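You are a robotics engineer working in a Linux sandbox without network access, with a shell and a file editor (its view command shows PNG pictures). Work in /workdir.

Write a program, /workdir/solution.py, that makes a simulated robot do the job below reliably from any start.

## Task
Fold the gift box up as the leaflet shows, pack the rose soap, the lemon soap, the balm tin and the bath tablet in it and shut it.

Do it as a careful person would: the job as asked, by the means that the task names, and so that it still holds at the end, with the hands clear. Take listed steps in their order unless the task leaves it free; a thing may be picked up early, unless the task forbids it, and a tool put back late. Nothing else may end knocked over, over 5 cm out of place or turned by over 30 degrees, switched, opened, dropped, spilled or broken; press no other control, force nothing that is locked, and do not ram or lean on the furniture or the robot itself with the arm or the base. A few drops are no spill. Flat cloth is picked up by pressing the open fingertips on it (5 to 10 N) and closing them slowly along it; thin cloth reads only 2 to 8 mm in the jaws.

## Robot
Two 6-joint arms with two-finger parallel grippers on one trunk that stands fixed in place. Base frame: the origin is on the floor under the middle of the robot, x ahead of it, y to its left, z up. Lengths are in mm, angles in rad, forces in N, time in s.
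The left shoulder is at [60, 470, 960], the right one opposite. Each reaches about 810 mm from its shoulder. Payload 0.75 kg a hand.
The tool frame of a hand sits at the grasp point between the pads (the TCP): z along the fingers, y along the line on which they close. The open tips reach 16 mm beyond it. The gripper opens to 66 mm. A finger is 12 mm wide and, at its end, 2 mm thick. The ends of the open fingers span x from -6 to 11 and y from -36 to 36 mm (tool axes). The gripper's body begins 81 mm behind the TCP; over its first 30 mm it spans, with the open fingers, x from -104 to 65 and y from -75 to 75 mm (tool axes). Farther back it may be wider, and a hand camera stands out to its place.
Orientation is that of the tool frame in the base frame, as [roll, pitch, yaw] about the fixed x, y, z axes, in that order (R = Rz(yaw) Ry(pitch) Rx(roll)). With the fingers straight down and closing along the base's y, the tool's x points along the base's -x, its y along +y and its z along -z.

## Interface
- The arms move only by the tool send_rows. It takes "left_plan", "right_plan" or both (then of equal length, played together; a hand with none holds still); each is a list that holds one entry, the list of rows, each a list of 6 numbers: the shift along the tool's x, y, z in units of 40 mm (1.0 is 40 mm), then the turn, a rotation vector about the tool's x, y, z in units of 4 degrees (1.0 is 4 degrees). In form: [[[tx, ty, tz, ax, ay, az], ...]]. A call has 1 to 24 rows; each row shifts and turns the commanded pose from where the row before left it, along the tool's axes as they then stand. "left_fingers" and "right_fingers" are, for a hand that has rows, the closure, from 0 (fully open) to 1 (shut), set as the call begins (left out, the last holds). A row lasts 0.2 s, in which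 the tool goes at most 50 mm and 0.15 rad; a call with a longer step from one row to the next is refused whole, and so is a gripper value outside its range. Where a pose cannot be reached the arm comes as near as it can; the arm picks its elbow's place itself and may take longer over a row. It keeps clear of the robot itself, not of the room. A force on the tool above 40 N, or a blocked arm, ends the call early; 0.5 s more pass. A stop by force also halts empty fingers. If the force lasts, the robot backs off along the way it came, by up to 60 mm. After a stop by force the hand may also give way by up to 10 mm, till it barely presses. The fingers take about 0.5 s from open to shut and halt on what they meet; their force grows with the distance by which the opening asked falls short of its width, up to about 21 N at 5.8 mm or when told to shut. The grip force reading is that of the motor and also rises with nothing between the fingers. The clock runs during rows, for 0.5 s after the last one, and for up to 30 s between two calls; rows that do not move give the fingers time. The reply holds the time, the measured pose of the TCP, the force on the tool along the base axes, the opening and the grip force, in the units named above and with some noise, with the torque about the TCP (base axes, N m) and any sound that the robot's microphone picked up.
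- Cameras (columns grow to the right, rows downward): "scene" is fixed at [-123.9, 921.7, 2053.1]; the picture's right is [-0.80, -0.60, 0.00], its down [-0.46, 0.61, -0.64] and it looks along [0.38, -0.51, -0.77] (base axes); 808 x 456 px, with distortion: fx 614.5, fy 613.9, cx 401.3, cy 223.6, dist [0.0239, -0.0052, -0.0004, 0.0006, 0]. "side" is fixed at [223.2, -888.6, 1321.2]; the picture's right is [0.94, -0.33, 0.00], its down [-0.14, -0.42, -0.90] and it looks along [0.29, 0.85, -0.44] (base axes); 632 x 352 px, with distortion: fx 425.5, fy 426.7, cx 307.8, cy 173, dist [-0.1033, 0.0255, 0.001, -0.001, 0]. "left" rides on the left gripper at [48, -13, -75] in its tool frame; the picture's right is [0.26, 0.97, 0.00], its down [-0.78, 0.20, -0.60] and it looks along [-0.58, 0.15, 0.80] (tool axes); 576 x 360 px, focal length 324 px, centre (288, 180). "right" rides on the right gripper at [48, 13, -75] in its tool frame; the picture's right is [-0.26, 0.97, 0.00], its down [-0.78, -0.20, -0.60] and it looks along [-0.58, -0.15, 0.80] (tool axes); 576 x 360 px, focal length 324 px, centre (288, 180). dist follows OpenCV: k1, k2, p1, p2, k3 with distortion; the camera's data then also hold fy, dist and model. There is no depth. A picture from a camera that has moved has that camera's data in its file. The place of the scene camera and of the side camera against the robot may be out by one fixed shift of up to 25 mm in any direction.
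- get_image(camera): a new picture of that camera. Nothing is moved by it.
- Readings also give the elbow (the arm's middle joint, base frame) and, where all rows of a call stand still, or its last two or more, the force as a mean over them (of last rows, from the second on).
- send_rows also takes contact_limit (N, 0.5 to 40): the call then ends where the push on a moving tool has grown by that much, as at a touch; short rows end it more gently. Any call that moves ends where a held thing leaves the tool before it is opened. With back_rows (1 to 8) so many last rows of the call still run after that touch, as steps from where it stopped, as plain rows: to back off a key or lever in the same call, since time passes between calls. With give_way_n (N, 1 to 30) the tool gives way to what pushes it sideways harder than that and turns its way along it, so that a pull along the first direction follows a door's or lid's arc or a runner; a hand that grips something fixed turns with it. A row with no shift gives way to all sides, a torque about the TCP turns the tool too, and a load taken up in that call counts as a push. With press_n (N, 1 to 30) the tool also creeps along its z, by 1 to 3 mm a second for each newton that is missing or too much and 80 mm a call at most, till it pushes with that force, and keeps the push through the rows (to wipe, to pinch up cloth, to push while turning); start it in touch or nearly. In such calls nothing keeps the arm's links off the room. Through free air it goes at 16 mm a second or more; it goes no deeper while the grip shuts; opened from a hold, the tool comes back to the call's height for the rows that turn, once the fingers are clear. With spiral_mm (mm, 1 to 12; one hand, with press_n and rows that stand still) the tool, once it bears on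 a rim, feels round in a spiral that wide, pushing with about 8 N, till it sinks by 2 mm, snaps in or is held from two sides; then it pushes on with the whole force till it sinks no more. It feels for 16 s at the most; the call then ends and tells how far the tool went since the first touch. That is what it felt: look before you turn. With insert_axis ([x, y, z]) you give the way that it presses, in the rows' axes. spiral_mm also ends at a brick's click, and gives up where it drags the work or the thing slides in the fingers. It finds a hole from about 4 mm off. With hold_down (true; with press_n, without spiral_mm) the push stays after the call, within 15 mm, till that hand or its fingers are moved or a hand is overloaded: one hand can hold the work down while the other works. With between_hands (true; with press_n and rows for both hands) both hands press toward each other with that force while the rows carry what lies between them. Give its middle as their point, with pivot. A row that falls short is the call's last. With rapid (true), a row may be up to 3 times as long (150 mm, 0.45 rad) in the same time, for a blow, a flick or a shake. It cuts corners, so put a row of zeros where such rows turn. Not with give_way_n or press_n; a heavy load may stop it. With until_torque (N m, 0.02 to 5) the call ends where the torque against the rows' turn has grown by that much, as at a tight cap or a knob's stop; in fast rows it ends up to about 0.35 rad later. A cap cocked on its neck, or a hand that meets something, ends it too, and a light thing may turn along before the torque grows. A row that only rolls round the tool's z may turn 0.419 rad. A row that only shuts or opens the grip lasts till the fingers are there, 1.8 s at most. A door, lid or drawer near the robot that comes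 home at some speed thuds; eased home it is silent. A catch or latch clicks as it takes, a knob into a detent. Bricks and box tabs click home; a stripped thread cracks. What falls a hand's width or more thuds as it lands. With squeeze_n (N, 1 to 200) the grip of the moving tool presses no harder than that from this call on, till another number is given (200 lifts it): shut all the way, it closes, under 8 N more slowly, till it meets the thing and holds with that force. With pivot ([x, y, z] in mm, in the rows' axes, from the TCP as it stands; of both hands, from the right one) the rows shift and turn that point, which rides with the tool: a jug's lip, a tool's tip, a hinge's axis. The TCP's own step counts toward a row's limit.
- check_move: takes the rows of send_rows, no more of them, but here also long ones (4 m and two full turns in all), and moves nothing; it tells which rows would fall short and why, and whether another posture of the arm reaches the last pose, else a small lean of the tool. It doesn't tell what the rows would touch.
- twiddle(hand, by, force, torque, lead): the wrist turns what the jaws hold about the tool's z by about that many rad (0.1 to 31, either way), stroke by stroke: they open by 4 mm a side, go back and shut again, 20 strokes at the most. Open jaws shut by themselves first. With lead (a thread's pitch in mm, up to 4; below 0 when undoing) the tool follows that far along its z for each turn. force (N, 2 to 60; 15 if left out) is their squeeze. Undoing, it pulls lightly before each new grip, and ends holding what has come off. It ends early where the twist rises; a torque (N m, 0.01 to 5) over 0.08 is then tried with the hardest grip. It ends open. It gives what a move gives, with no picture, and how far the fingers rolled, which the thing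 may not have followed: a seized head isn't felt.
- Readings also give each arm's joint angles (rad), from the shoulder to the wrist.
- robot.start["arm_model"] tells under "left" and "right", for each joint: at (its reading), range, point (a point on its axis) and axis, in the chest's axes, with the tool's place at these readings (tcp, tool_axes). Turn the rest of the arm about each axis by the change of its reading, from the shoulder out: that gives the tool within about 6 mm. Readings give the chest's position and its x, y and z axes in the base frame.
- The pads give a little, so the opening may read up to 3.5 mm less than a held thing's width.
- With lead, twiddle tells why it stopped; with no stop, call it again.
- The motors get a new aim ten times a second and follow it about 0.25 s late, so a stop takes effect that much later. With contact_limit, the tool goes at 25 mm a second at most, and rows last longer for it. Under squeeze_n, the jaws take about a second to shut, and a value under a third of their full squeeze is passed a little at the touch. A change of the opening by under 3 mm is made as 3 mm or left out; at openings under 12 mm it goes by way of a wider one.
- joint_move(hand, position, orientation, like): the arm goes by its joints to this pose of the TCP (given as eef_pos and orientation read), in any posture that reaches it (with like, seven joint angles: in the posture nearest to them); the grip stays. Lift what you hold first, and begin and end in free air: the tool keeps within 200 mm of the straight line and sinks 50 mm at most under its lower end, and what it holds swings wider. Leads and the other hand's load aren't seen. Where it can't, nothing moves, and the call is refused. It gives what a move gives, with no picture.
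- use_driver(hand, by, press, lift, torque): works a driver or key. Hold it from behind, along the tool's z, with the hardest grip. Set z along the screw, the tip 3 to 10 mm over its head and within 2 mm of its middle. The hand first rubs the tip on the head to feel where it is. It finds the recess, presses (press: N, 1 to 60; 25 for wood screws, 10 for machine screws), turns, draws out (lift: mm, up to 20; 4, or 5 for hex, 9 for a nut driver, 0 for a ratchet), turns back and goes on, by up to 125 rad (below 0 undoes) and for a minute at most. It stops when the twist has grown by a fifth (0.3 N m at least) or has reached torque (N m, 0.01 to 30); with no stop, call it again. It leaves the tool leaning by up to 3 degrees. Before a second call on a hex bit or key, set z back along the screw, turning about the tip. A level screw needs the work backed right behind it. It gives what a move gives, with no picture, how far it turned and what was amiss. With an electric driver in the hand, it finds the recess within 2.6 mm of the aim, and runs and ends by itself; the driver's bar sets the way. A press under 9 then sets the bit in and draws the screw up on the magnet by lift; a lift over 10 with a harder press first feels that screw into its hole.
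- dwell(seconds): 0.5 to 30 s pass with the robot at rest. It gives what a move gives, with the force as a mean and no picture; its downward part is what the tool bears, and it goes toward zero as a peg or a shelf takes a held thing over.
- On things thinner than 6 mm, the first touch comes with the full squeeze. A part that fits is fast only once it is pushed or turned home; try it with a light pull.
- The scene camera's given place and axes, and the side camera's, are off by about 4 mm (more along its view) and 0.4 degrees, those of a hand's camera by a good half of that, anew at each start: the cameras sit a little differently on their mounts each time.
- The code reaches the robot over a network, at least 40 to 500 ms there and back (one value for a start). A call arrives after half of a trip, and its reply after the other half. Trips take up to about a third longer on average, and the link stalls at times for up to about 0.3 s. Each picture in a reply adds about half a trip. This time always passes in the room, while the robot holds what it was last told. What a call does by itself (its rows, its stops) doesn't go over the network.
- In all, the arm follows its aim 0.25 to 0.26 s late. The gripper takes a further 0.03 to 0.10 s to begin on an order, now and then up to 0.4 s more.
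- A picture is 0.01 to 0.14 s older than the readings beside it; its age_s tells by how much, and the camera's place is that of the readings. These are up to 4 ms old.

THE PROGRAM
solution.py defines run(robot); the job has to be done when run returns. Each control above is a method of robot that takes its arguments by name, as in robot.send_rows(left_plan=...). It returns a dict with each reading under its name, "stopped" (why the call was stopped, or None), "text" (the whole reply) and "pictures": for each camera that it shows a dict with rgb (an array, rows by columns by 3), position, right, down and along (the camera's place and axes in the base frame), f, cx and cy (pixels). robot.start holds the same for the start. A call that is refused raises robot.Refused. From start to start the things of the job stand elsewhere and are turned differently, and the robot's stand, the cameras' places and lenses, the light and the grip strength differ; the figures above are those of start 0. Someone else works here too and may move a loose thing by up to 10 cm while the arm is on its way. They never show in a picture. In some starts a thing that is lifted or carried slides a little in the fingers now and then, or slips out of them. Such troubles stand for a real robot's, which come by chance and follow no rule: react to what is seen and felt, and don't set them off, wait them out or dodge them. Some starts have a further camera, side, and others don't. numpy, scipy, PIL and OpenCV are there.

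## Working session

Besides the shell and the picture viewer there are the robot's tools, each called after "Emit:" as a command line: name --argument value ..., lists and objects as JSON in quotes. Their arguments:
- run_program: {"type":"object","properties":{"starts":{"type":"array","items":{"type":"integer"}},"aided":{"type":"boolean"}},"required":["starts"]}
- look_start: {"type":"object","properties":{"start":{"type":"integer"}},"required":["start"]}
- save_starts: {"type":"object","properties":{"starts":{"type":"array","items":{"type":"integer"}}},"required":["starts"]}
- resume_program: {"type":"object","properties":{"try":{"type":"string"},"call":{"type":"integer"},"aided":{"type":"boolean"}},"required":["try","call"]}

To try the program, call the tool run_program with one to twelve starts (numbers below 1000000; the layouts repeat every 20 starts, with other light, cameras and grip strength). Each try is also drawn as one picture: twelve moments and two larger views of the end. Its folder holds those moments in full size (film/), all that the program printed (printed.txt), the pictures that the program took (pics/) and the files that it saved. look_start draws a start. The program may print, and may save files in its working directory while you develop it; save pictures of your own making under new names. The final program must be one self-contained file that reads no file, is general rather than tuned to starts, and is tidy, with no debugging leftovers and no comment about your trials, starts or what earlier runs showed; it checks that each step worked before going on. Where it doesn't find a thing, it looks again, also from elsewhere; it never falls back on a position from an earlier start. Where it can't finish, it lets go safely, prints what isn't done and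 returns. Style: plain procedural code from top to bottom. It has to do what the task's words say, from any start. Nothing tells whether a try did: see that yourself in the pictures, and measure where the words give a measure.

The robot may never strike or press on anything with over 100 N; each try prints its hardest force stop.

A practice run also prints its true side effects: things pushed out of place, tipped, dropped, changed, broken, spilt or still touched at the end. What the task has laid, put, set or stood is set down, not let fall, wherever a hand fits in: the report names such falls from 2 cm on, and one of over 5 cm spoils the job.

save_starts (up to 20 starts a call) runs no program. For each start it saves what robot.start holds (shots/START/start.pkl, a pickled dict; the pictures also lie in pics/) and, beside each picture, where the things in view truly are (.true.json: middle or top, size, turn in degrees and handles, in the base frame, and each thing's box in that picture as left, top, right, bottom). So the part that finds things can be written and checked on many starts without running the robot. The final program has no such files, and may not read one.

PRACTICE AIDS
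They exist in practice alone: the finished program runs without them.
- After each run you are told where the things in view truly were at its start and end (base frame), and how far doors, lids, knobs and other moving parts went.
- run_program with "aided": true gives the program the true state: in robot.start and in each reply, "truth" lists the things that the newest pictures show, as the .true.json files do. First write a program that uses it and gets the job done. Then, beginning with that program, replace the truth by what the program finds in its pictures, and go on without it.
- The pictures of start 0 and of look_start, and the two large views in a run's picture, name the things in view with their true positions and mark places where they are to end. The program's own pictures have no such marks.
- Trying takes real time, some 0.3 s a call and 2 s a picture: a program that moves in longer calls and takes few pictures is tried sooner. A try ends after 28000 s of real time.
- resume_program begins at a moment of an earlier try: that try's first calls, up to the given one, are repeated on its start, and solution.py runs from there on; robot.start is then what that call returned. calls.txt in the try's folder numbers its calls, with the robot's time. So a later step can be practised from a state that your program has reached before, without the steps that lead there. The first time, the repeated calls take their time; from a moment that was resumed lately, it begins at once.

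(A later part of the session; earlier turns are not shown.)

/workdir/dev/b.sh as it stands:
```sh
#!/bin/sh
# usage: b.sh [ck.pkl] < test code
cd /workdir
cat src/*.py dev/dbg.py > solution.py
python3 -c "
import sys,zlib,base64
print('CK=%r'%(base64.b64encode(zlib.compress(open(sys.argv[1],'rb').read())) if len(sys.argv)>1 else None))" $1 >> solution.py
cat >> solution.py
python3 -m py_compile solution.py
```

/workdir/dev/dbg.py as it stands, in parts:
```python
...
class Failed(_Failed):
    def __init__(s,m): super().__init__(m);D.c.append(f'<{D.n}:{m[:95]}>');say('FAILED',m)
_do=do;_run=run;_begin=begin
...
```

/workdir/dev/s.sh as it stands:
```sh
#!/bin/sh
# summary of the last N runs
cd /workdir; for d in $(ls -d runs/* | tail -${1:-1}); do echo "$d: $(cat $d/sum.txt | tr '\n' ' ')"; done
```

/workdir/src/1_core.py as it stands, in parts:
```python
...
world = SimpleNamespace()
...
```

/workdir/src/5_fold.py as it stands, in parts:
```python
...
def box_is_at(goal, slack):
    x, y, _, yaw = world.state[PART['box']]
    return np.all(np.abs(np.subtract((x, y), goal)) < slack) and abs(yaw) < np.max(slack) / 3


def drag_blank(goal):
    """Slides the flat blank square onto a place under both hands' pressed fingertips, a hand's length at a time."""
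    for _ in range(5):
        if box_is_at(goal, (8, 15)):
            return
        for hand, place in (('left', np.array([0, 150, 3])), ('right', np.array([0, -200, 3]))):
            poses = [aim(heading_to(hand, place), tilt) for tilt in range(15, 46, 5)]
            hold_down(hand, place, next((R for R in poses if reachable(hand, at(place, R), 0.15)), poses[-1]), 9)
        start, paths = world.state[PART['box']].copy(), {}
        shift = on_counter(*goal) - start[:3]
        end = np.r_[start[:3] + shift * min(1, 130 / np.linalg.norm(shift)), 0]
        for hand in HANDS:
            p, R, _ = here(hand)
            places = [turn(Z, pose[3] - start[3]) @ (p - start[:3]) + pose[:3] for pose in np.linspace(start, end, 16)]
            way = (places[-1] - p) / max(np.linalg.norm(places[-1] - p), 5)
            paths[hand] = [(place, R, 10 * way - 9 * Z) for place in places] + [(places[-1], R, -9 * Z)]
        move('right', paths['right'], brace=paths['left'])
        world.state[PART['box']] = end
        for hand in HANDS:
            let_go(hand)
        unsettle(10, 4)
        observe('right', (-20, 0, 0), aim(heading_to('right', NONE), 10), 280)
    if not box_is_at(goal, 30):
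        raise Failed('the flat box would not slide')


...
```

Emit:
resume_program --try "094_start11" --call 374 --aided true

```text
start 11: the program ran to its end; ended at 1063 s after 37 calls; force stops 0; side effects: none; picture: runs/100_start11/film.png
truly, at the start (base frame, mm): gift box middle [379.0, -99.0, 839.0], turned 164.0 degrees; rose soap middle [429.0, 284.0, 847.0], turned -80.0 degrees; gift box inside top [378.0, -101.0, 841.0], turned 164.0 degrees; lemon soap middle [345.0, 170.0, 847.0], turned -99.0 degrees; balm tin middle [458.0, 175.0, 847.0], turned -3.0 degrees; bath tablet middle [348.0, 273.0, 847.0], turned -23.0 degrees; gift box right side middle [284.0, -72.0, 839.0], turned to -0.0 degrees (shut 90.0, open 0.0); gift box right front ear middle [314.0, 29.0, 839.0], turned to -0.0 degrees (shut 90.0, open 0.0); gift box right back ear middle [256.0, -171.0, 839.0], turned to 0.0 degrees (shut 90.0, open 0.0); gift box front wall middle [407.0, 0.0, 839.0], turned to -0.0 degrees (shut 90.0, open 0.0); gift box wall top middle [414.0, 24.0, 839.0], turned to -0.0 degrees (shut 90.0, open 0.0); gift box back wall middle [350.0, -198.0, 839.0], turned to -0.0 degrees (shut 90.0, open 0.0); gift box inner wall middle [421.0, 48.0, 839.0], turned to 0.0 degrees (shut 90.0, open 0.0); gift box left side middle [473.0, -126.0, 839.0], turned to 0.0 degrees (shut 90.0, open 0.0); gift box right lid wing middle [237.0, -271.0, 839.0], turned to 0.0 degrees (shut 90.0, open 0.0); gift box left front ear middle [502.0, -25.0, 839.0], turned to -0.0 degrees (shut 90.0, open 0.0)
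truly, at the end (base frame, mm): gift box middle [384.0, 49.0, 839.0], turned -179.0 degrees; rose soap middle [414.0, 18.0, 850.0], turned -89.0 degrees; gift box inside top [384.0, 47.0, 841.0], turned -179.0 degrees; lemon soap middle [353.0, 17.0, 850.0], turned -89.0 degrees; balm tin middle [351.0, 74.0, 850.0], turned -3.0 degrees; bath tablet middle [414.0, 73.0, 850.0], turned -24.0 degrees; UV steriliser start button middle [543.0, 350.0, 868.0], slid to -0.0 (shut 0.0, open 2.0); wax pot's bail middle [575.0, -380.0, 899.0], turned to -0.0 degrees (shut 0.0, open 180.0); UV steriliser lid middle [599.0, 420.0, 905.0], turned to -0.0 degrees (shut 0.0, open 105.0); gift box wall top middle [383.0, 127.0, 883.0], turned to 82.3 degrees (shut 90.0, open 0.0); gift box right front ear middle [333.0, 126.0, 861.0], turned to 89.5 degrees (shut 90.0, open 0.0); gift box front wall middle [383.0, 130.0, 861.0], turned to 89.4 degrees (shut 90.0, open 0.0); gift box inner wall middle [383.0, 123.0, 862.0], turned to 96.6 degrees (shut 90.0, open 0.0); gift box lid flap middle [383.0, 119.0, 866.0], turned to 87.6 degrees (shut 90.0, open 0.0); UV steriliser middle [600.0, 420.0, 868.0], turned -90.0 degrees; gift box left front ear middle [432.0, 128.0, 861.0], turned to 89.5 degrees (shut 90.0, open 0.0)
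truly, parts that move: gift box right side turns from 90 (shut) to 0 (open) degrees: -0 at the start, -0 to 157.8 on the way, 89 at the end; gift box right front ear turns from 90 (shut) to 0 (open) degrees: -0 at the start, -68.7 to 167.5 on the way, 89.5 at the end; gift box right back ear turns from 90 (shut) to 0 (open) degrees: 0 at the start, -63.2 to 165.8 on the way, 90.4 at the end; gift box front wall turns from 90 (shut) to 0 (open) degrees: -0 at the start, -0 to 91.4 on the way, 89.4 at the end; gift box wall top turns from 90 (shut) to 0 (open) degrees: -0 at the start, -0 to 91.4 on the way, 82.3 at the end; gift box back wall turns from 90 (shut) to 0 (open) degrees: -0 at the start, -1.3 to 90.6 on the way, 88 at the end; gift box inner wall turns from 90 (shut) to 0 (open) degrees: 0 at the start, 0 to 103.1 on the way, 96.6 at the end; gift box left side turns from 90 (shut) to 0 (open) degrees: 0 at the start, 0 to 159 on the way, 88.8 at the end
```

```bash
cd /workdir; d=$(ls -d runs/* | tail -1); cat $d/out.txt | cut -c1-200
```

```text
    near=88(88) nbe=87(87) nfe=89(88) far=88(89) front=90(89) back=20(18) fbe=86(86) ffe=89(88) inner=99(99) top=82(80) flap=53(51) lid=9(8) nw=88(89) fw=122(93)
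375 l[-111 392 231] e[2 2 0] o66 box(387,46 y1 t0) near=89 top=81 nbe=86 nfe=90 inner=98 front=89 ffe=90 back=19 far=89 fbe=86 lid=7 fw=92
377 LOOK right n5 hits320 1.08 m0.07 s[225, 147, -304] [387.6  41.5 839.1   1. ] 
380 l[0 71 52] e[0 1 1] o50
382 r[0 -202 48] e[1 2 0] o50 lid=10
384 r[0 -16 92] e[-1 1 -4] o50 lid=32 back=79 lid=59 back=91
386 l[0 152 117] e[-1 0 -1] o50 nbe=90 fbe=90
-- tuck_lid
388 l[0 13 143] e[2 2 1] o66 lid=60 flap=69
389 l[0 37 107] e[2 2 -3] o66 flap=53 lid=64
390 r[0 -86 34] e[1 3 1] o50
391 l[0 39 103] e[1 1 -2] o66
393 l[0 27 98] e[0 -2 -2] o47 box(386,51 y1 t0) flap=83
394 l[0 16 93] e[-2 -4 -3] o48 back=87 flap=118 lid=67
395 l[0 22 76] e[-4 -6 0] o48 box(384,53 y2 t0) back=85 flap=120 lid=78
396 l[0 26 60] e[-5 -6 0] o48 flap=123 lid=86
397 l[0 26 58] e[-4 -8 3] o51 box(383,49 y1 t0) flap=101
398 l[0 27 54] e[-3 -1 -5] o47 back=88 flap=89 lid=90
399 l[0 20 116] e[0 0 0] o47
403 LOOK left n4 hits218 0.84 m0.05 s[131, 131, -264] [382.3  45.2 839.4   1. ] lid=85/90
-- press_lid
405 l[0 70 46] e[0 -1 0] o50 inner=97 lid=92
406 l[0 69 116] e[-1 0 1] o50 flap=88
408 LOOK left n4 hits243 0.97 m0.06 s[158, 141, -252] [382.1  45.5 839.9   0.9] lid=85/92
## 12@408:UP
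== checkpoint 13 call 408
## END t1062 back 88 lid 92 flap 88 {}
```

```bash
cd /workdir; ls runs | tail -3; sh dev/b.sh </dev/null; wc -l solution.py
```

```text
098_start4
099_start4
100_start11
1666 solution.py
```

Emit:
run_program --starts '[9,16,10]' --aided true

```text
start 9: the program ran to its end; ended at 1008 s after 411 calls; force stops 0; side effects: none; picture: runs/101_start9/film.png
truly, at the start (base frame, mm): gift box middle [332.0, -98.0, 839.0], turned 178.0 degrees; rose soap middle [404.0, 240.0, 847.0], turned -98.0 degrees; gift box inside top [332.0, -100.0, 841.0], turned 178.0 degrees; lemon soap middle [296.0, 146.0, 847.0], turned -85.0 degrees; balm tin middle [387.0, 149.0, 847.0], turned 1.0 degrees; bath tablet middle [288.0, 228.0, 847.0], turned 9.0 degrees; gift box right front ear middle [239.0, 11.0, 839.0], turned to -0.0 degrees (shut 90.0, open 0.0); gift box front wall middle [337.0, 5.0, 839.0], turned to -0.0 degrees (shut 90.0, open 0.0); gift box right side middle [234.0, -94.0, 839.0], turned to 0.0 degrees (shut 90.0, open 0.0); gift box wall top middle [338.0, 30.0, 839.0], turned to 0.0 degrees (shut 90.0, open 0.0); gift box inner wall middle [339.0, 54.0, 839.0], turned to 0.0 degrees (shut 90.0, open 0.0); gift box left front ear middle [435.0, 3.0, 839.0], turned to -0.0 degrees (shut 90.0, open 0.0); gift box left side middle [430.0, -102.0, 839.0], turned to 0.0 degrees (shut 90.0, open 0.0); gift box right back ear middle [230.0, -196.0, 839.0], turned to 0.0 degrees (shut 90.0, open 0.0); gift box back wall middle [328.0, -201.0, 839.0], turned to -0.0 degrees (shut 90.0, open 0.0); gift box left back ear middle [426.0, -205.0, 839.0], turned to 0.0 degrees (shut 90.0, open 0.0)
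truly, at the end (base frame, mm): gift box middle [345.0, 42.0, 839.0], turned 180.0 degrees; rose soap middle [374.0, 12.0, 850.0], turned -91.0 degrees; gift box inside top [345.0, 40.0, 841.0], turned 180.0 degrees; lemon soap middle [313.0, 9.0, 850.0], turned -90.0 degrees; balm tin middle [314.0, 71.0, 850.0], turned 2.0 degrees; bath tablet middle [375.0, 69.0, 850.0], turned 9.0 degrees; wax pot's bail middle [525.0, -430.0, 899.0], turned to -0.0 degrees (shut 0.0, open 180.0); UV steriliser lid middle [549.0, 370.0, 905.0], turned to -0.0 degrees (shut 0.0, open 105.0); UV steriliser start button middle [493.0, 300.0, 868.0], slid to -0.0 (shut 0.0, open 2.0); UV steriliser middle [550.0, 370.0, 868.0], turned -90.0 degrees; wax pot middle [560.0, -430.0, 871.0], turned -90.0 degrees; gift box wall top middle [345.0, 121.0, 883.0], turned to 88.3 degrees (shut 90.0, open 0.0); gift box right front ear middle [296.0, 121.0, 861.0], turned to 89.5 degrees (shut 90.0, open 0.0); gift box front wall middle [345.0, 124.0, 861.0], turned to 89.3 degrees (shut 90.0, open 0.0); gift box inner wall middle [345.0, 117.0, 861.0], turned to 90.7 degrees (shut 90.0, open 0.0); gift box lid flap middle [345.0, 112.0, 866.0], turned to 86.6 degrees (shut 90.0, open 0.0)
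truly, parts that move: gift box right front ear turns from 90 (shut) to 0 (open) degrees: -0 at the start, -69.7 to 168.9 on the way, 89.5 at the end; gift box front wall turns from 90 (shut) to 0 (open) degrees: -0 at the start, -0 to 91.1 on the way, 89.3 at the end; gift box right side turns from 90 (shut) to 0 (open) degrees: 0 at the start, 0 to 158.1 on the way, 89.1 at the end; gift box wall top turns from 90 (shut) to 0 (open) degrees: 0 at the start, 0 to 120.5 on the way, 88.3 at the end; gift box inner wall turns from 90 (shut) to 0 (open) degrees: 0 at the start, 0 to 107.4 on the way, 90.7 at the end; gift box left front ear turns from 90 (shut) to 0 (open) degrees: -0 at the start, -73.9 to 166.8 on the way, 89.5 at the end; gift box left side turns from 90 (shut) to 0 (open) degrees: 0 at the start, 0 to 159.5 on the way, 88.9 at the end; gift box right back ear turns from 90 (shut) to 0 (open) degrees: 0 at the start, -66 to 168.2 on the way, 89.3 at the end
The box is folded, packed and shut.

start 16: the program ran to its end; ended at 1042 s after 454 calls; force stops 0; side effects: none; picture: runs/101_start16/film.png
truly, at the start (base frame, mm): gift box middle [483.0, -100.0, 839.0], turned 159.0 degrees; rose soap middle [529.0, 217.0, 847.0], turned -101.0 degrees; gift box inside top [482.0, -102.0, 841.0], turned 159.0 degrees; lemon soap middle [453.0, 136.0, 847.0], turned -89.0 degrees; balm tin middle [556.0, 129.0, 847.0], turned 4.0 degrees; bath tablet middle [440.0, 241.0, 847.0], turned 2.0 degrees; gift box right back ear middle [355.0, -161.0, 839.0], turned to 0.0 degrees (shut 90.0, open 0.0); gift box right side middle [391.0, -65.0, 839.0], turned to -0.0 degrees (shut 90.0, open 0.0); gift box right lid wing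 middle [328.0, -260.0, 839.0], turned to 0.0 degrees (shut 90.0, open 0.0); gift box back wall middle [446.0, -197.0, 839.0], turned to -0.0 degrees (shut 90.0, open 0.0); gift box lid middle [412.0, -288.0, 839.0], turned to -0.0 degrees (shut 90.0, open 0.0); gift box right front ear middle [428.0, 33.0, 839.0], turned to -0.0 degrees (shut 90.0, open 0.0); gift box left back ear middle [538.0, -231.0, 839.0], turned to 0.0 degrees (shut 90.0, open 0.0); gift box front wall middle [519.0, -3.0, 839.0], turned to -0.0 degrees (shut 90.0, open 0.0); gift box lid flap middle [379.0, -376.0, 839.0], turned to 0.0 degrees (shut 90.0, open 0.0); gift box left side middle [574.0, -135.0, 839.0], turned to 0.0 degrees (shut 90.0, open 0.0)
truly, at the end (base frame, mm): gift box middle [439.0, 43.0, 839.0], turned -179.0 degrees; rose soap middle [468.0, 9.0, 850.0], turned -89.0 degrees; gift box inside top [439.0, 41.0, 841.0], turned -179.0 degrees; lemon soap middle [408.0, 7.0, 850.0], turned -89.0 degrees; balm tin middle [407.0, 67.0, 850.0], turned -10.0 degrees; bath tablet middle [467.0, 68.0, 850.0], turned 4.0 degrees; gift box right front ear middle [389.0, 120.0, 861.0], turned to 89.5 degrees (shut 90.0, open 0.0); gift box wall top middle [438.0, 121.0, 883.0], turned to 88.5 degrees (shut 90.0, open 0.0); gift box front wall middle [438.0, 124.0, 861.0], turned to 89.4 degrees (shut 90.0, open 0.0); gift box inner wall middle [438.0, 118.0, 861.0], turned to 92.1 degrees (shut 90.0, open 0.0); gift box lid flap middle [439.0, 114.0, 866.0], turned to 87.6 degrees (shut 90.0, open 0.0); gift box left front ear middle [488.0, 122.0, 861.0], turned to 89.5 degrees (shut 90.0, open 0.0); wax pot's bail middle [675.0, -430.0, 899.0], turned to -0.0 degrees (shut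 0.0, open 180.0)
truly, parts that move: gift box right back ear turns from 90 (shut) to 0 (open) degrees: 0 at the start, -62.9 to 165.2 on the way, 89.5 at the end; gift box right side turns from 90 (shut) to 0 (open) degrees: -0 at the start, -0 to 157.4 on the way, 89 at the end; gift box right lid wing turns from 90 (shut) to 0 (open) degrees: 0 at the start, 0 to 161.3 on the way, 87.3 at the end; gift box back wall turns from 90 (shut) to 0 (open) degrees: -0 at the start, -1.5 to 90.6 on the way, 89.1 at the end; gift box lid turns from 90 (shut) to 0 (open) degrees: -0 at the start, -0.1 to 90.8 on the way, 90.8 at the end; gift box right front ear turns from 90 (shut) to 0 (open) degrees: -0 at the start, -67 to 162.7 on the way, 89.5 at the end; gift box left back ear turns from 90 (shut) to 0 (open) degrees: 0 at the start, -67.7 to 168.4 on the way, 89.5 at the end; gift box front wall turns from 90 (shut) to 0 (open) degrees: -0 at the start, -0 to 92.2 on the way, 89.4 at the end
The box is folded, packed and shut.

start 10: the program ran to its end; ended at 1097 s after 411 calls; force stops 0; side effects: none; picture: runs/101_start10/film.png
truly, at the start (base frame, mm): gift box middle [436.0, -235.0, 839.0], turned 176.0 degrees; rose soap middle [444.0, 124.0, 847.0], turned -75.0 degrees; gift box inside top [436.0, -237.0, 841.0], turned 176.0 degrees; lemon soap middle [344.0, 48.0, 847.0], turned -95.0 degrees; balm tin middle [426.0, 37.0, 847.0], turned -12.0 degrees; bath tablet middle [369.0, 122.0, 847.0], turned -17.0 degrees; gift box right side middle [338.0, -228.0, 839.0], turned to 0.0 degrees (shut 90.0, open 0.0); gift box right front ear middle [346.0, -123.0, 839.0], turned to -0.0 degrees (shut 90.0, open 0.0);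 gift box front wall middle [444.0, -132.0, 839.0], turned to -0.0 degrees (shut 90.0, open 0.0); gift box wall top middle [445.0, -108.0, 839.0], turned to -0.0 degrees (shut 90.0, open 0.0); gift box right back ear middle [331.0, -331.0, 839.0], turned to 0.0 degrees (shut 90.0, open 0.0); gift box inner wall middle [447.0, -83.0, 839.0], turned to 0.0 degrees (shut 90.0, open 0.0); gift box back wall middle [429.0, -338.0, 839.0], turned to -0.0 degrees (shut 90.0, open 0.0); gift box left side middle [534.0, -242.0, 839.0], turned to 0.0 degrees (shut 90.0, open 0.0); gift box left front ear middle [542.0, -137.0, 839.0], turned to -0.0 degrees (shut 90.0, open 0.0); gift box leaflet middle [636.0, -116.0, 977.0], turned -90.0 degrees
truly, at the end (base frame, mm): gift box middle [394.0, 40.0, 839.0], turned 180.0 degrees; rose soap middle [421.0, 10.0, 850.0], turned -90.0 degrees; gift box inside top [394.0, 38.0, 841.0], turned 180.0 degrees; lemon soap middle [363.0, 7.0, 850.0], turned -90.0 degrees; balm tin middle [363.0, 66.0, 850.0], turned -10.0 degrees; bath tablet middle [424.0, 66.0, 850.0], turned -16.0 degrees; wax pot's bail middle [575.0, -530.0, 899.0], turned to -0.0 degrees (shut 0.0, open 180.0); gift box right front ear middle [345.0, 118.0, 861.0], turned to 89.5 degrees (shut 90.0, open 0.0); gift box wall top middle [395.0, 118.0, 883.0], turned to 84.9 degrees (shut 90.0, open 0.0); gift box front wall middle [395.0, 121.0, 861.0], turned to 89.3 degrees (shut 90.0, open 0.0); gift box lid flap middle [395.0, 110.0, 869.0], turned to 87.4 degrees (shut 90.0, open 0.0); gift box inner wall middle [395.0, 114.0, 862.0], turned to 94.1 degrees (shut 90.0, open 0.0); gift box left front ear middle [445.0, 118.0, 861.0], turned to 89.5 degrees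 (shut 90.0, open 0.0); wax pot middle [610.0, -530.0, 871.0], turned -90.0 degrees; UV steriliser lid middle [620.0, 269.0, 905.0], turned to -0.0 degrees (shut 0.0, open 105.0); UV steriliser start button middle [563.0, 200.0, 868.0], slid to -0.0 (shut 0.0, open 2.0)
truly, parts that move: gift box right side turns from 90 (shut) to 0 (open) degrees: 0 at the start, 0 to 157.8 on the way, 89 at the end; gift box right front ear turns from 90 (shut) to 0 (open) degrees: -0 at the start, -68.6 to 169 on the way, 89.5 at the end; gift box front wall turns from 90 (shut) to 0 (open) degrees: -0 at the start, -0 to 91.5 on the way, 89.3 at the end; gift box wall top turns from 90 (shut) to 0 (open) degrees: -0 at the start, -0 to 108.1 on the way, 84.9 at the end; gift box right back ear turns from 90 (shut) to 0 (open) degrees: 0 at the start, -65.6 to 165.3 on the way, 89.6 at the end; gift box inner wall turns from 90 (shut) to 0 (open) degrees: 0 at the start, 0 to 109.6 on the way, 94.1 at the end; gift box back wall turns from 90 (shut) to 0 (open) degrees: -0 at the start, -1.4 to 90.6 on the way, 87.6 at the end; gift box left side turns from 90 (shut) to 0 (open) degrees: 0 at the start, 0 to 154.9 on the way, 88.7 at the end
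The box is folded, packed and shut.
```

```bash
cd /workdir; sh dev/s.sh 3
```

```text
runs/101_start10: 0@31:f 1@60:pppp 2@93:S 3@127:tS 4@158:EE 5@198:EE 6@247:tRO 7@272:LB 8@293:TC 9@314:TC 10@326:F 11@374:pppp 12@408:UP END t1097 back 88 lid 92 flap 87 {'nw': 94} 
runs/101_start16: 0@29:f 1@58:pppp 2@113:S 3@147:tS 4@178:EE 5@218:EE 6@267:tRO 7@291:LB 8@312:TC 9@334:TC 10@347:F 11@418:p<366:a hand was stopped (stopped in row 6 (left hand): the held thing left the tool; the commanded p>fp<377:a hand was stopped (stopped in row 5 (left hand): the held thing left the tool; the commanded p>fpppp 12@451:UP END t1042 back 89 lid 91 flap 88 {'inner': 93, 'top': 88, 'nw': 86} 
runs/101_start9: 0@31:f 1@68:ppppp 2@90:S 3@124:tS 4@155:EE 5@195:EE 6@247:tRO 7@271:LB 8@292:TC 9@313:TC 10@325:F 11@374:pppp 12@408:UP END t1007 back 87 lid 93 flap 87 {'back': 87, 'inner': 92, 'top': 87, 'flap': 87} 
```

View /workdir/runs/101_start10/film.png

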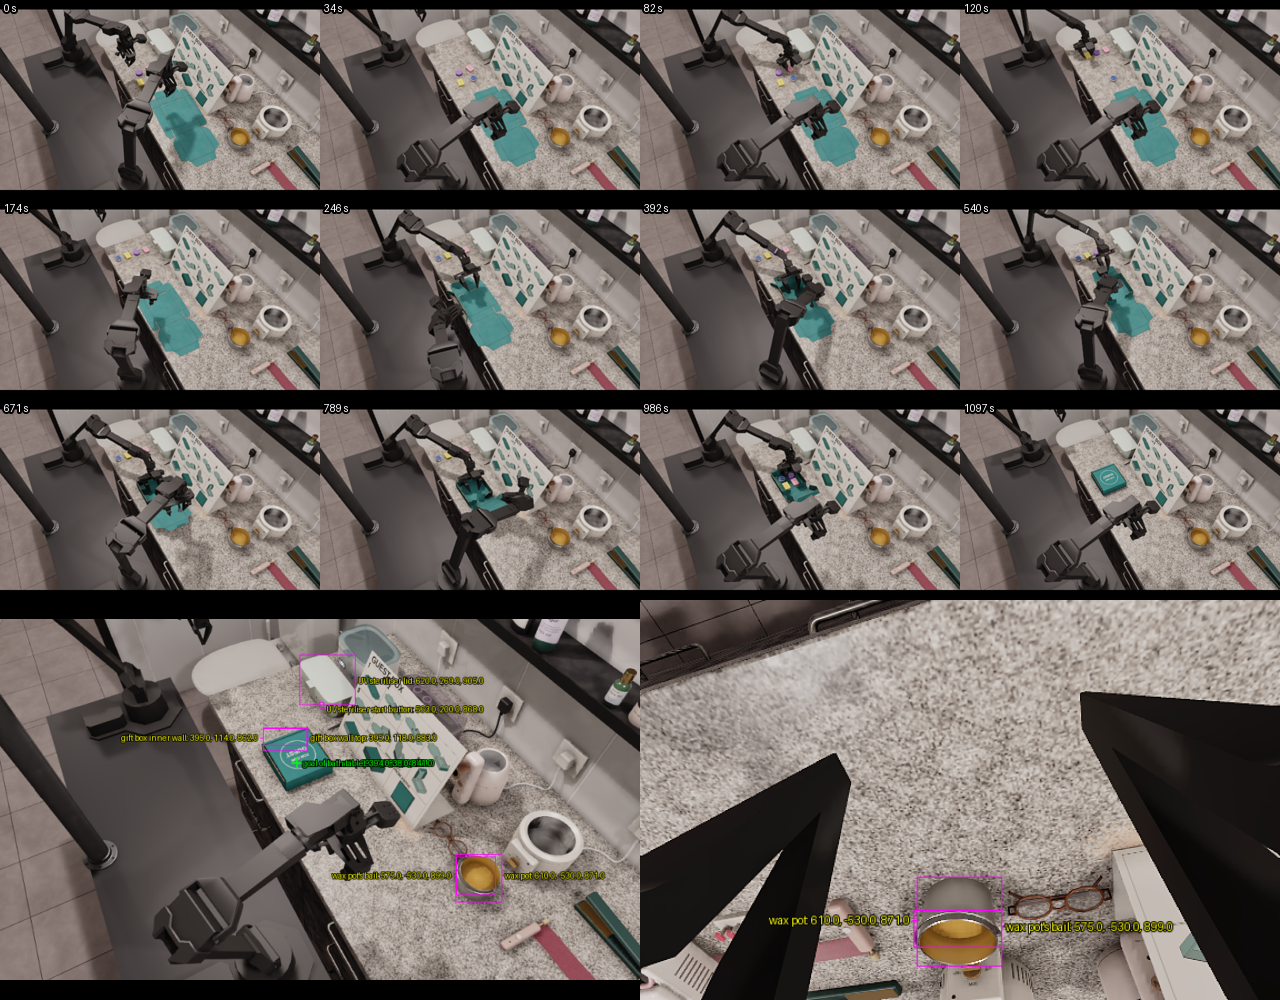

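```bash
cd /workdir; cp -r src dev/src_v2; sed -n '/^## 10@/,/^## 11@/p' runs/101_start16/out.txt | cut -c1-170 | head -48; sed -n '/^## 1@/,/^## 2@/p' runs/101_start16/out.txt | grep -E "box|LOOK" | cut -c1-120;  sed -n '/^## 11@/,$p' runs/101_start10/out.txt | tail -12| cut -c1-120
```

```text
## 10@347:F
== checkpoint 11 call 347
348 l[1 -8 75] e[1 -2 1] o50
351 l[0 78 22] e[2 1 0] o44
352 grip l 0->8.7 box(391,-47 y-6 t5) top=83
353 l[0 78 22] e[2 0 -1] o9 box(446,38 y0 t6)
354 grip l 44->43.7 box(446,37 y0 t0) inner=96
357 LOOK left n1 hits113 0.61 m0.01 s[7] [439.8  39.  840.1  -0.2] 
359 LOOK left n1 hits159 0.74 m0.01 s[37] [439.9  39.5 840.   -0.2] 
-- pick lemon soap
362 l[18 254 3] e[0 0 0] o56
363 grip l 0->35.3
FAILED a hand was stopped (stopped in row 6 (left hand): the held thing left the tool; the commanded pose is now the measured one)
366 l[-30 -33 7] e[41 234 47] o18 !!stopped in row 6 (left hand): the held thing left the tool; the commanded pose is now the measured one
367 grip l 51->51.8
-- find_things
-- pick lemon soap
373 l[26 268 5] e[-1 0 1] o56
374 grip l 0->35.6
FAILED a hand was stopped (stopped in row 5 (left hand): the held thing left the tool; the commanded pose is now the measured one)
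377 l[-30 -33 7] e[52 270 48] o18 !!stopped in row 5 (left hand): the held thing left the tool; the commanded pose is now the measured one
378 grip l 52->51.1
-- find_things
-- pick lemon soap
384 l[31 271 5] e[-2 0 0] o56
385 grip l 0->35.6
387 grip l 52->51.1 box(443,37 y0 t0)
390 LOOK left n1 hits157 0.75 m0.06 s[-39] [437.7  40.1 839.9   0.2] 
-- pick rose soap
394 l[91 250 6] e[0 -1 0] o56
395 grip l 0->35.3
397 grip l 51->51.5
400 LOOK left n1 hits162 0.75 m0.09 s[-68] [436.7  40.5 839.8   0.2] 
-- pick balm tin
403 l[-40 251 4] e[-1 0 -1] o61
404 grip l 0->39.7
406 grip l 56->55.5 box(440,39 y1 t0) back=17
409 LOOK left n1 hits155 0.82 m0.09 s[-86] [434.3  42.1 839.7   1.4] 
-- pick bath tablet
412 l[161 245 4] e[-1 -1 0] o61
413 grip l 0->40.6
415 grip l 57->56.7
418 LOOK left n1 hits158 0.73 m0.12 s[-118] [433.4  42.7 839.7   1.4] 
## 11@418:p<366:a hand was stopped (stopped in row 6 (left hand): the held thing left the tool; the commanded p>fp<377:a hand was stopped (stopped in row 5 (left hand): t
63 r[34 -180 6] e[10 -5 -1] o50 box(450,-94 y-7 t0)
68 LOOK right n1 hits234 0.70 m0.04 s[143] [441.6 -92.4 838.8  -6.8] 
74 r[25 -187 6] e[5 1 -1] o50 box(435,-89 y-1 t0)
79 LOOK right n1 hits216 0.69 m0.04 s[132] [425.3 -88.4 838.7  -1.2] 
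85 r[23 -193 6] e[6 -5 -1] o50 box(452,-79 y-2 t0)
90 LOOK right n1 hits228 0.68 m0.04 s[136] [443.  -77.9 838.6  -2.2] 
96 r[9 -203 6] e[1 -15 0] o50 box(440,-97 y2 t0)
101 LOOK right n1 hits218 0.68 m0.04 s[135] [431.7 -94.4 838.6   1.2] 
106 LOOK right n4 hits182 0.58 m0.00 s[104, 104, -158] [432.8 -97.6 838.3   0.9] 
107 r[-135 -71 18] e[-3 1 1] o50 box(440,-95 y1 t0)
112 LOOK right n4 hits236 0.90 m0.03 s[158, 157, -27] [434.1 -96.7 838.2   1.6] 
397 l[0 26 58] e[-6 -12 9] o53 box(394,40 y0 t0) back=86 flap=112
398 l[0 27 54] e[-4 0 -5] o47 back=88 flap=89 inner=96 lid=90
399 l[0 20 116] e[0 -1 2] o47
403 LOOK left n4 hits230 0.96 m0.06 s[149, 148, -282] [388.8  39.1 839.1   0. ] 
-- press_lid
405 l[0 70 46] e[-2 -1 -1] o49 lid=92
406 l[-2 69 115] e[-1 -2 2] o50 top=85 flap=87 inner=94
408 LOOK left n4 hits227 0.93 m0.06 s[142, 141, -285] [388.5  39.7 839.4   0.1] lid=88/92
## 12@408:UP
== checkpoint 13 call 408
PRINT The box is folded, packed and shut.
## END t1097 back 88 lid 92 flap 87 {'nw': 94}
```

```bash
cd /workdir; python3 - <<'E'
p='src/5_fold.py';s=open(p).read()
s=s.replace("if box_is_at(goal, (8, 15)):","if box_is_at(goal, (np.interp(world.edge, (215, 245), (8, 14)), 15)):")
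s=s.replace("10 * way - 9 * Z","6 * way - 9 * Z")
open(p,'w').write(s)
p='dev/dbg.py';s=open(p).read()
s=s.replace("D.c.append(f'<{D.n}:{m[:95]}>')","D.c.append(f\"<{D.n}:{m.replace('a hand was stopped (stopped in ','')[:55]}>\")")
open(p,'w').write(s)
E
sh dev/b.sh </dev/null
```

```text
(no output)
```

Emit:
run_program --starts '[21,23,26,38]' --aided true

```text
start 21: the program ran to its end; ended at 1049 s after 473 calls; force stops 0; side effects: none; picture: runs/102_start21/film.png
truly, at the start (base frame, mm): gift box middle [529.0, -156.0, 839.0], turned -172.0 degrees; rose soap middle [530.0, 163.0, 847.0], turned -100.0 degrees; gift box inside top [529.0, -157.0, 841.0], turned -172.0 degrees; lemon soap middle [453.0, 98.0, 847.0], turned -86.0 degrees; balm tin middle [557.0, 72.0, 847.0], turned 4.0 degrees; bath tablet middle [455.0, 170.0, 847.0], turned 14.0 degrees; gift box right front ear middle [418.0, -64.0, 839.0], turned to -0.0 degrees (shut 90.0, open 0.0); gift box right side middle [432.0, -169.0, 839.0], turned to 0.0 degrees (shut 90.0, open 0.0); gift box inner wall middle [509.0, -4.0, 839.0], turned to 0.0 degrees (shut 90.0, open 0.0); gift box right back ear middle [446.0, -270.0, 839.0], turned to 0.0 degrees (shut 90.0, open 0.0); UV steriliser start button middle [643.0, 250.0, 868.0], slid to -0.0 (shut 0.0, open 2.0); gift box wall top middle [512.0, -29.0, 839.0], turned to 0.0 degrees (shut 90.0, open 0.0); gift box front wall middle [516.0, -53.0, 839.0], turned to -0.0 degrees (shut 90.0, open 0.0); UV steriliser lid middle [699.0, 320.0, 905.0], turned to -0.0 degrees (shut 0.0, open 105.0); gift box back wall middle [543.0, -258.0, 839.0], turned to -0.0 degrees (shut 90.0, open 0.0); make-up drawer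 middle [550.0, 177.0, 703.0], slid to 0.0 (shut 0.0, open 360.0)
truly, at the end (base frame, mm): gift box middle [439.0, 44.0, 839.0], turned -180.0 degrees; rose soap middle [468.0, 11.0, 850.0], turned -90.0 degrees; gift box inside top [439.0, 42.0, 841.0], turned -180.0 degrees; lemon soap middle [408.0, 7.0, 850.0], turned -90.0 degrees; balm tin middle [408.0, 68.0, 850.0], turned -35.0 degrees; bath tablet middle [468.0, 69.0, 850.0], turned 14.0 degrees; gift box right front ear middle [389.0, 122.0, 861.0], turned to 89.6 degrees (shut 90.0, open 0.0); gift box wall top middle [438.0, 122.0, 883.0], turned to 88.9 degrees (shut 90.0, open 0.0); gift box front wall middle [438.0, 125.0, 861.0], turned to 89.4 degrees (shut 90.0, open 0.0); gift box inner wall middle [438.0, 119.0, 861.0], turned to 91.7 degrees (shut 90.0, open 0.0); gift box lid flap middle [438.0, 114.0, 867.0], turned to 85.6 degrees (shut 90.0, open 0.0); gift box left front ear middle [488.0, 122.0, 861.0], turned to 89.6 degrees (shut 90.0, open 0.0); wax pot's bail middle [675.0, -480.0, 899.0], turned to -0.0 degrees (shut 0.0, open 180.0)
truly, parts that move: gift box right front ear turns from 90 (shut) to 0 (open) degrees: -0 at the start, -67.3 to 163.5 on the way, 89.6 at the end; gift box right side turns from 90 (shut) to 0 (open) degrees: 0 at the start, 0 to 157.5 on the way, 89 at the end; gift box inner wall turns from 90 (shut) to 0 (open) degrees: 0 at the start, 0 to 107.7 on the way, 91.7 at the end; gift box right back ear turns from 90 (shut) to 0 (open) degrees: 0 at the start, -64.1 to 165.2 on the way, 89.3 at the end; UV steriliser start button slides from 0 (shut) to 2 (open) mm: -0 at the start, -0 to -0 on the way, -0 at the end; gift box wall top turns from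 90 (shut) to 0 (open) degrees: 0 at the start, -0.1 to 121.6 on the way, 88.9 at the end; gift box front wall turns from 90 (shut) to 0 (open) degrees: -0 at the start, -0 to 94.3 on the way, 89.4 at the end; UV steriliser lid turns from 0 (shut) to 105 (open) degrees: -0 at the start, -0 to -0 on the way, -0 at the end
The box is folded, packed and shut.

start 23: the program ran to its end; ended at 1040 s after 417 calls; force stops 0; side effects: none; picture: runs/102_start23/film.png
truly, at the start (base frame, mm): gift box middle [382.0, -101.0, 839.0], turned -176.0 degrees; rose soap middle [408.0, 237.0, 847.0], turned -88.0 degrees; gift box inside top [382.0, -102.0, 841.0], turned -176.0 degrees; lemon soap middle [317.0, 146.0, 847.0], turned -88.0 degrees; balm tin middle [408.0, 141.0, 847.0], turned 4.0 degrees; bath tablet middle [307.0, 236.0, 847.0], turned -11.0 degrees; gift box right front ear middle [277.0, -2.0, 839.0], turned to -0.0 degrees (shut 90.0, open 0.0); gift box right side middle [284.0, -107.0, 839.0], turned to 0.0 degrees (shut 90.0, open 0.0); gift box front wall middle [375.0, 2.0, 839.0], turned to -0.0 degrees (shut 90.0, open 0.0); gift box wall top middle [374.0, 27.0, 839.0], turned to 0.0 degrees (shut 90.0, open 0.0); gift box inner wall middle [372.0, 52.0, 839.0], turned to 0.0 degrees (shut 90.0, open 0.0); gift box right back ear middle [292.0, -210.0, 839.0], turned to 0.0 degrees (shut 90.0, open 0.0); gift box back wall middle [389.0, -204.0, 839.0], turned to -0.0 degrees (shut 90.0, open 0.0); gift box left front ear middle [473.0, 11.0, 839.0], turned to -0.0 degrees (shut 90.0, open 0.0); gift box left side middle [480.0, -94.0, 839.0], turned to 0.0 degrees (shut 90.0, open 0.0); gift box leaflet middle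 [586.0, -16.0, 977.0], turned -90.0 degrees
truly, at the end (base frame, mm): gift box middle [338.0, 42.0, 839.0], turned -179.0 degrees; rose soap middle [367.0, 8.0, 850.0], turned -90.0 degrees; gift box inside top [338.0, 40.0, 841.0], turned -179.0 degrees; lemon soap middle [308.0, 7.0, 850.0], turned -88.0 degrees; balm tin middle [307.0, 66.0, 850.0], turned 6.0 degrees; bath tablet middle [366.0, 66.0, 850.0], turned -9.0 degrees; wax pot's bail middle [525.0, -430.0, 899.0], turned to -0.0 degrees (shut 0.0, open 180.0); UV steriliser lid middle [553.0, 370.0, 905.0], turned to -0.0 degrees (shut 0.0, open 105.0); UV steriliser start button middle [499.0, 299.0, 868.0], slid to -0.0 (shut 0.0, open 2.0); wax pot middle [560.0, -430.0, 871.0], turned -90.0 degrees; UV steriliser middle [554.0, 370.0, 868.0], turned -89.0 degrees; gift box wall top middle [338.0, 120.0, 883.0], turned to 86.7 degrees (shut 90.0, open 0.0); gift box right front ear middle [288.0, 120.0, 861.0], turned to 89.5 degrees (shut 90.0, open 0.0); gift box front wall middle [338.0, 124.0, 861.0], turned to 89.3 degrees (shut 90.0, open 0.0); gift box inner wall middle [338.0, 117.0, 862.0], turned to 92.3 degrees (shut 90.0, open 0.0); gift box lid flap middle [338.0, 112.0, 866.0], turned to 86.8 degrees (shut 90.0, open 0.0)
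truly, parts that move: gift box right front ear turns from 90 (shut) to 0 (open) degrees: -0 at the start, -54.7 to 166.2 on the way, 89.5 at the end; gift box right side turns from 90 (shut) to 0 (open) degrees: 0 at the start, 0 to 154.2 on the way, 89 at the end; gift box front wall turns from 90 (shut) to 0 (open) degrees: -0 at the start, -0 to 92.7 on the way, 89.3 at the end; gift box wall top turns from 90 (shut) to 0 (open) degrees: 0 at the start, -0.1 to 120.5 on the way, 86.7 at the end; gift box inner wall turns from 90 (shut) to 0 (open) degrees: 0 at the start, 0 to 106.6 on the way, 92.3 at the end; gift box right back ear turns from 90 (shut) to 0 (open) degrees: 0 at the start, -54.7 to 171.2 on the way, 89.2 at the end; gift box back wall turns from 90 (shut) to 0 (open) degrees: -0 at the start, -1.4 to 90.6 on the way, 86.6 at the end; gift box left front ear turns from 90 (shut) to 0 (open) degrees: -0 at the start, -74.2 to 167 on the way, 89.5 at the end
The box is folded, packed and shut.

start 26: the program ran to its end; ended at 988 s after 433 calls; force stops 0; side effects: none; picture: runs/102_start26/film.png
truly, at the start (base frame, mm): gift box middle [366.0, -205.0, 839.0], turned -176.0 degrees; rose soap middle [400.0, 134.0, 847.0], turned -86.0 degrees; gift box inside top [366.0, -207.0, 841.0], turned -176.0 degrees; lemon soap middle [323.0, 42.0, 847.0], turned -84.0 degrees; balm tin middle [392.0, 39.0, 847.0], turned 3.0 degrees; bath tablet middle [321.0, 109.0, 847.0], turned 4.0 degrees; UV steriliser start button middle [493.0, 200.0, 868.0], slid to -0.0 (shut 0.0, open 2.0); gift box back wall middle [374.0, -308.0, 839.0], turned to -0.0 degrees (shut 90.0, open 0.0); gift box right side middle [268.0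, -212.0, 839.0], turned to 0.0 degrees (shut 90.0, open 0.0); gift box right back ear middle [276.0, -314.0, 839.0], turned to 0.0 degrees (shut 90.0, open 0.0); gift box inner wall middle [355.0, -53.0, 839.0], turned to 0.0 degrees (shut 90.0, open 0.0); gift box left side middle [464.0, -198.0, 839.0], turned to 0.0 degrees (shut 90.0, open 0.0); gift box wall top middle [357.0, -77.0, 839.0], turned to 0.0 degrees (shut 90.0, open 0.0); gift box left back ear middle [471.0, -300.0, 839.0], turned to 0.0 degrees (shut 90.0, open 0.0); gift box front wall middle [359.0, -102.0, 839.0], turned to -0.0 degrees (shut 90.0, open 0.0); gift box right front ear middle [261.0, -107.0, 839.0], turned to -0.0 degrees (shut 90.0, open 0.0)
truly, at the end (base frame, mm): gift box middle [348.0, 46.0, 839.0], turned -180.0 degrees; rose soap middle [377.0, 15.0, 850.0], turned -90.0 degrees; gift box inside top [348.0, 44.0, 841.0], turned -180.0 degrees; lemon soap middle [316.0, 13.0, 850.0], turned -90.0 degrees; balm tin middle [317.0, 72.0, 850.0], turned 4.0 degrees; wax pot's bail middle [525.0, -530.0, 899.0], turned to -0.0 degrees (shut 0.0, open 180.0); gift box wall top middle [348.0, 124.0, 883.0], turned to 86.7 degrees (shut 90.0, open 0.0); gift box right front ear middle [298.0, 124.0, 861.0], turned to 89.5 degrees (shut 90.0, open 0.0); UV steriliser lid middle [567.0, 269.0, 905.0], turned to -0.0 degrees (shut 0.0, open 105.0); wax pot middle [560.0, -530.0, 871.0], turned -90.0 degrees; gift box front wall middle [348.0, 128.0, 861.0], turned to 89.3 degrees (shut 90.0, open 0.0); gift box inner wall middle [348.0, 121.0, 862.0], turned to 92.3 degrees (shut 90.0, open 0.0); gift box lid flap middle [348.0, 116.0, 866.0], turned to 86.9 degrees (shut 90.0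, open 0.0); spectacles middle [580.0, -400.0, 848.0], turned -90.0 degrees; UV steriliser start button middle [510.0, 200.0, 868.0], slid to -0.0 (shut 0.0, open 2.0); gift box left front ear middle [397.0, 124.0, 861.0], turned to 89.5 degrees (shut 90.0, open 0.0)
truly, parts that move: UV steriliser start button slides from 0 (shut) to 2 (open) mm: -0 at the start, -0 to -0 on the way, -0 at the end; gift box back wall turns from 90 (shut) to 0 (open) degrees: -0 at the start, -1.5 to 90.6 on the way, 86.8 at the end; gift box right side turns from 90 (shut) to 0 (open) degrees: 0 at the start, 0 to 157.8 on the way, 89 at the end; gift box right back ear turns from 90 (shut) to 0 (open) degrees: 0 at the start, -63.4 to 166.5 on the way, 89.3 at the end; gift box inner wall turns from 90 (shut) to 0 (open) degrees: 0 at the start, 0 to 106.6 on the way, 92.3 at the end; gift box left side turns from 90 (shut) to 0 (open) degrees: 0 at the start, 0 to 159.6 on the way, 88.8 at the end; gift box wall top turns from 90 (shut) to 0 (open) degrees: 0 at the start, -0.1 to 121 on the way, 86.7 at the end; gift box left back ear turns from 90 (shut) to 0 (open) degrees: 0 at the start, -70.7 to 170.2 on the way, 89.3 at the end
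The box is folded, packed and shut.

start 38: the program ran to its end; ended at 976 s after 395 calls; force stops 0; side effects: none; picture: runs/102_start38/film.png
truly, at the start (base frame, mm): gift box middle [397.0, -53.0, 839.0], turned 172.0 degrees; rose soap middle [425.0, 254.0, 847.0], turned -86.0 degrees; gift box inside top [397.0, -55.0, 841.0], turned 172.0 degrees; lemon soap middle [360.0, 174.0, 847.0], turned -72.0 degrees; balm tin middle [441.0, 183.0, 847.0], turned -8.0 degrees; bath tablet middle [340.0, 270.0, 847.0], turned -29.0 degrees; gift box right side middle [300.0, -40.0, 839.0], turned to 0.0 degrees (shut 90.0, open 0.0); gift box right back ear middle [286.0, -141.0, 839.0], turned to 0.0 degrees (shut 90.0, open 0.0); gift box back wall middle [383.0, -155.0, 839.0], turned to -0.0 degrees (shut 90.0, open 0.0); gift box right front ear middle [314.0, 65.0, 839.0], turned to -0.0 degrees (shut 90.0, open 0.0); gift box front wall middle [411.0, 49.0, 839.0], turned to -0.0 degrees (shut 90.0, open 0.0); gift box right lid wing middle [281.0, -243.0, 839.0], turned to 0.0 degrees (shut 90.0, open 0.0); gift box wall top middle [414.0, 74.0, 839.0], turned to 0.0 degrees (shut 90.0, open 0.0); gift box lid middle [369.0, -252.0, 839.0], turned to 0.0 degrees (shut 90.0, open 0.0); gift box left side middle [494.0, -66.0, 839.0], turned to 0.0 degrees (shut 90.0, open 0.0); gift box inner wall middle [418.0, 98.0, 839.0], turned to 0.0 degrees (shut 90.0, open 0.0)
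truly, at the end (base frame, mm): gift box middle [389.0, 41.0, 839.0], turned 180.0 degrees; rose soap middle [420.0, 8.0, 850.0], turned -91.0 degrees; gift box inside top [389.0, 39.0, 841.0], turned 180.0 degrees; lemon soap middle [359.0, 8.0, 850.0], turned -90.0 degrees; balm tin middle [358.0, 66.0, 850.0], turned -9.0 degrees; wax pot's bail middle [575.0, -380.0, 899.0], turned to -0.0 degrees (shut 0.0, open 180.0); UV steriliser lid middle [599.0, 420.0, 905.0], turned to -0.0 degrees (shut 0.0, open 105.0); gift box wall top middle [389.0, 120.0, 883.0], turned to 90.1 degrees (shut 90.0, open 0.0); gift box right front ear middle [340.0, 120.0, 861.0], turned to 89.5 degrees (shut 90.0, open 0.0); UV steriliser middle [600.0, 420.0, 868.0], turned -90.0 degrees; gift box front wall middle [389.0, 123.0, 861.0], turned to 89.4 degrees (shut 90.0, open 0.0); gift box inner wall middle [389.0, 116.0, 861.0], turned to 90.5 degrees (shut 90.0, open 0.0); gift box lid flap middle [389.0, 112.0, 865.0], turned to 85.0 degrees (shut 90.0, open 0.0); wax pot middle [610.0, -380.0, 871.0], turned -90.0 degrees; gift box left front ear middle [439.0, 119.0, 861.0], turned to 89.5 degrees (shut 90.0, open 0.0); electric nail buffer power button middle [605.0, -540.0, 860.0], slid to -0.0 (shut 0.0, open 2.0)
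truly, parts that move: gift box right side turns from 90 (shut) to 0 (open) degrees: 0 at the start, 0 to 157.6 on the way, 89.1 at the end; gift box right back ear turns from 90 (shut) to 0 (open) degrees: 0 at the start, -62 to 166 on the way, 89.3 at the end; gift box back wall turns from 90 (shut) to 0 (open) degrees: -0 at the start, -1.4 to 90.6 on the way, 87 at the end; gift box right front ear turns from 90 (shut) to 0 (open) degrees: -0 at the start, -68.3 to 168 on the way, 89.5 at the end; gift box front wall turns from 90 (shut) to 0 (open) degrees: -0 at the start, -0 to 91.4 on the way, 89.4 at the end; gift box right lid wing turns from 90 (shut) to 0 (open) degrees: 0 at the start, 0 to 172 on the way, 93.7 at the end; gift box wall top turns from 90 (shut) to 0 (open) degrees: 0 at the start, 0 to 124.2 on the way, 90.1 at the end; gift box lid turns from 90 (shut) to 0 (open) degrees: 0 at the start, -0.1 to 92.9 on the way, 92.9 at the end
The box is folded, packed and shut.
```

```bash
cd /workdir; sh dev/s.sh 4
```

```text
runs/102_start21: 0@29:f 1@58:pppp 2@80:S 3@187:tt<116:the box was lost from sight>tt<152:the box has moved>S 4@218:EE 5@258:EE 6@310:tRO 7@334:LB 8@355:TC 9@376:TC 10@388:F 11@437:pppp 12@470:UP END t1049 back 88 lid 92 flap 86 {'inner': 92, 'top': 89, 'flap': 86} 
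runs/102_start23: 0@31:f 1@60:pppp 2@93:S 3@127:tS 4@158:EE 5@198:EE 6@247:tRO 7@271:LB 8@292:TC 9@314:TC 10@326:F 11@380:ppppf 12@414:UP END t1039 back 87 lid 93 flap 87 {'flap': 87} 
runs/102_start26: 0@28:f 1@81:ppp<49:row 5 (left hand): the held thing left the tool; the co>fp<62:row 8 (left hand): the held thing left the tool; the co>fpp 2@114:S 3@148:tS 4@179:EE 5@219:EE 6@268:tRO 7@292:LB 8@313:TC 9@335:TC 10@347:F 11@396:pppp 12@430:UP END t987 back 86 lid 92 flap 88 {'back': 86, 'inner': 92, 'top': 86, 'nw': 94, 'fw': 94} 
runs/102_start38: 0@29:f 1@51:ppp 2@73:S 3@107:tS 4@138:EE 5@178:EE 6@230:tRO 7@254:LB 8@275:TC 9@296:TC 10@309:F 11@358:pppp 12@392:UP END t975 back 86 lid 93 flap 85 {'back': 86, 'inner': 91, 'top': 90, 'flap': 85, 'nw': 94, 'fw': 96} 
```

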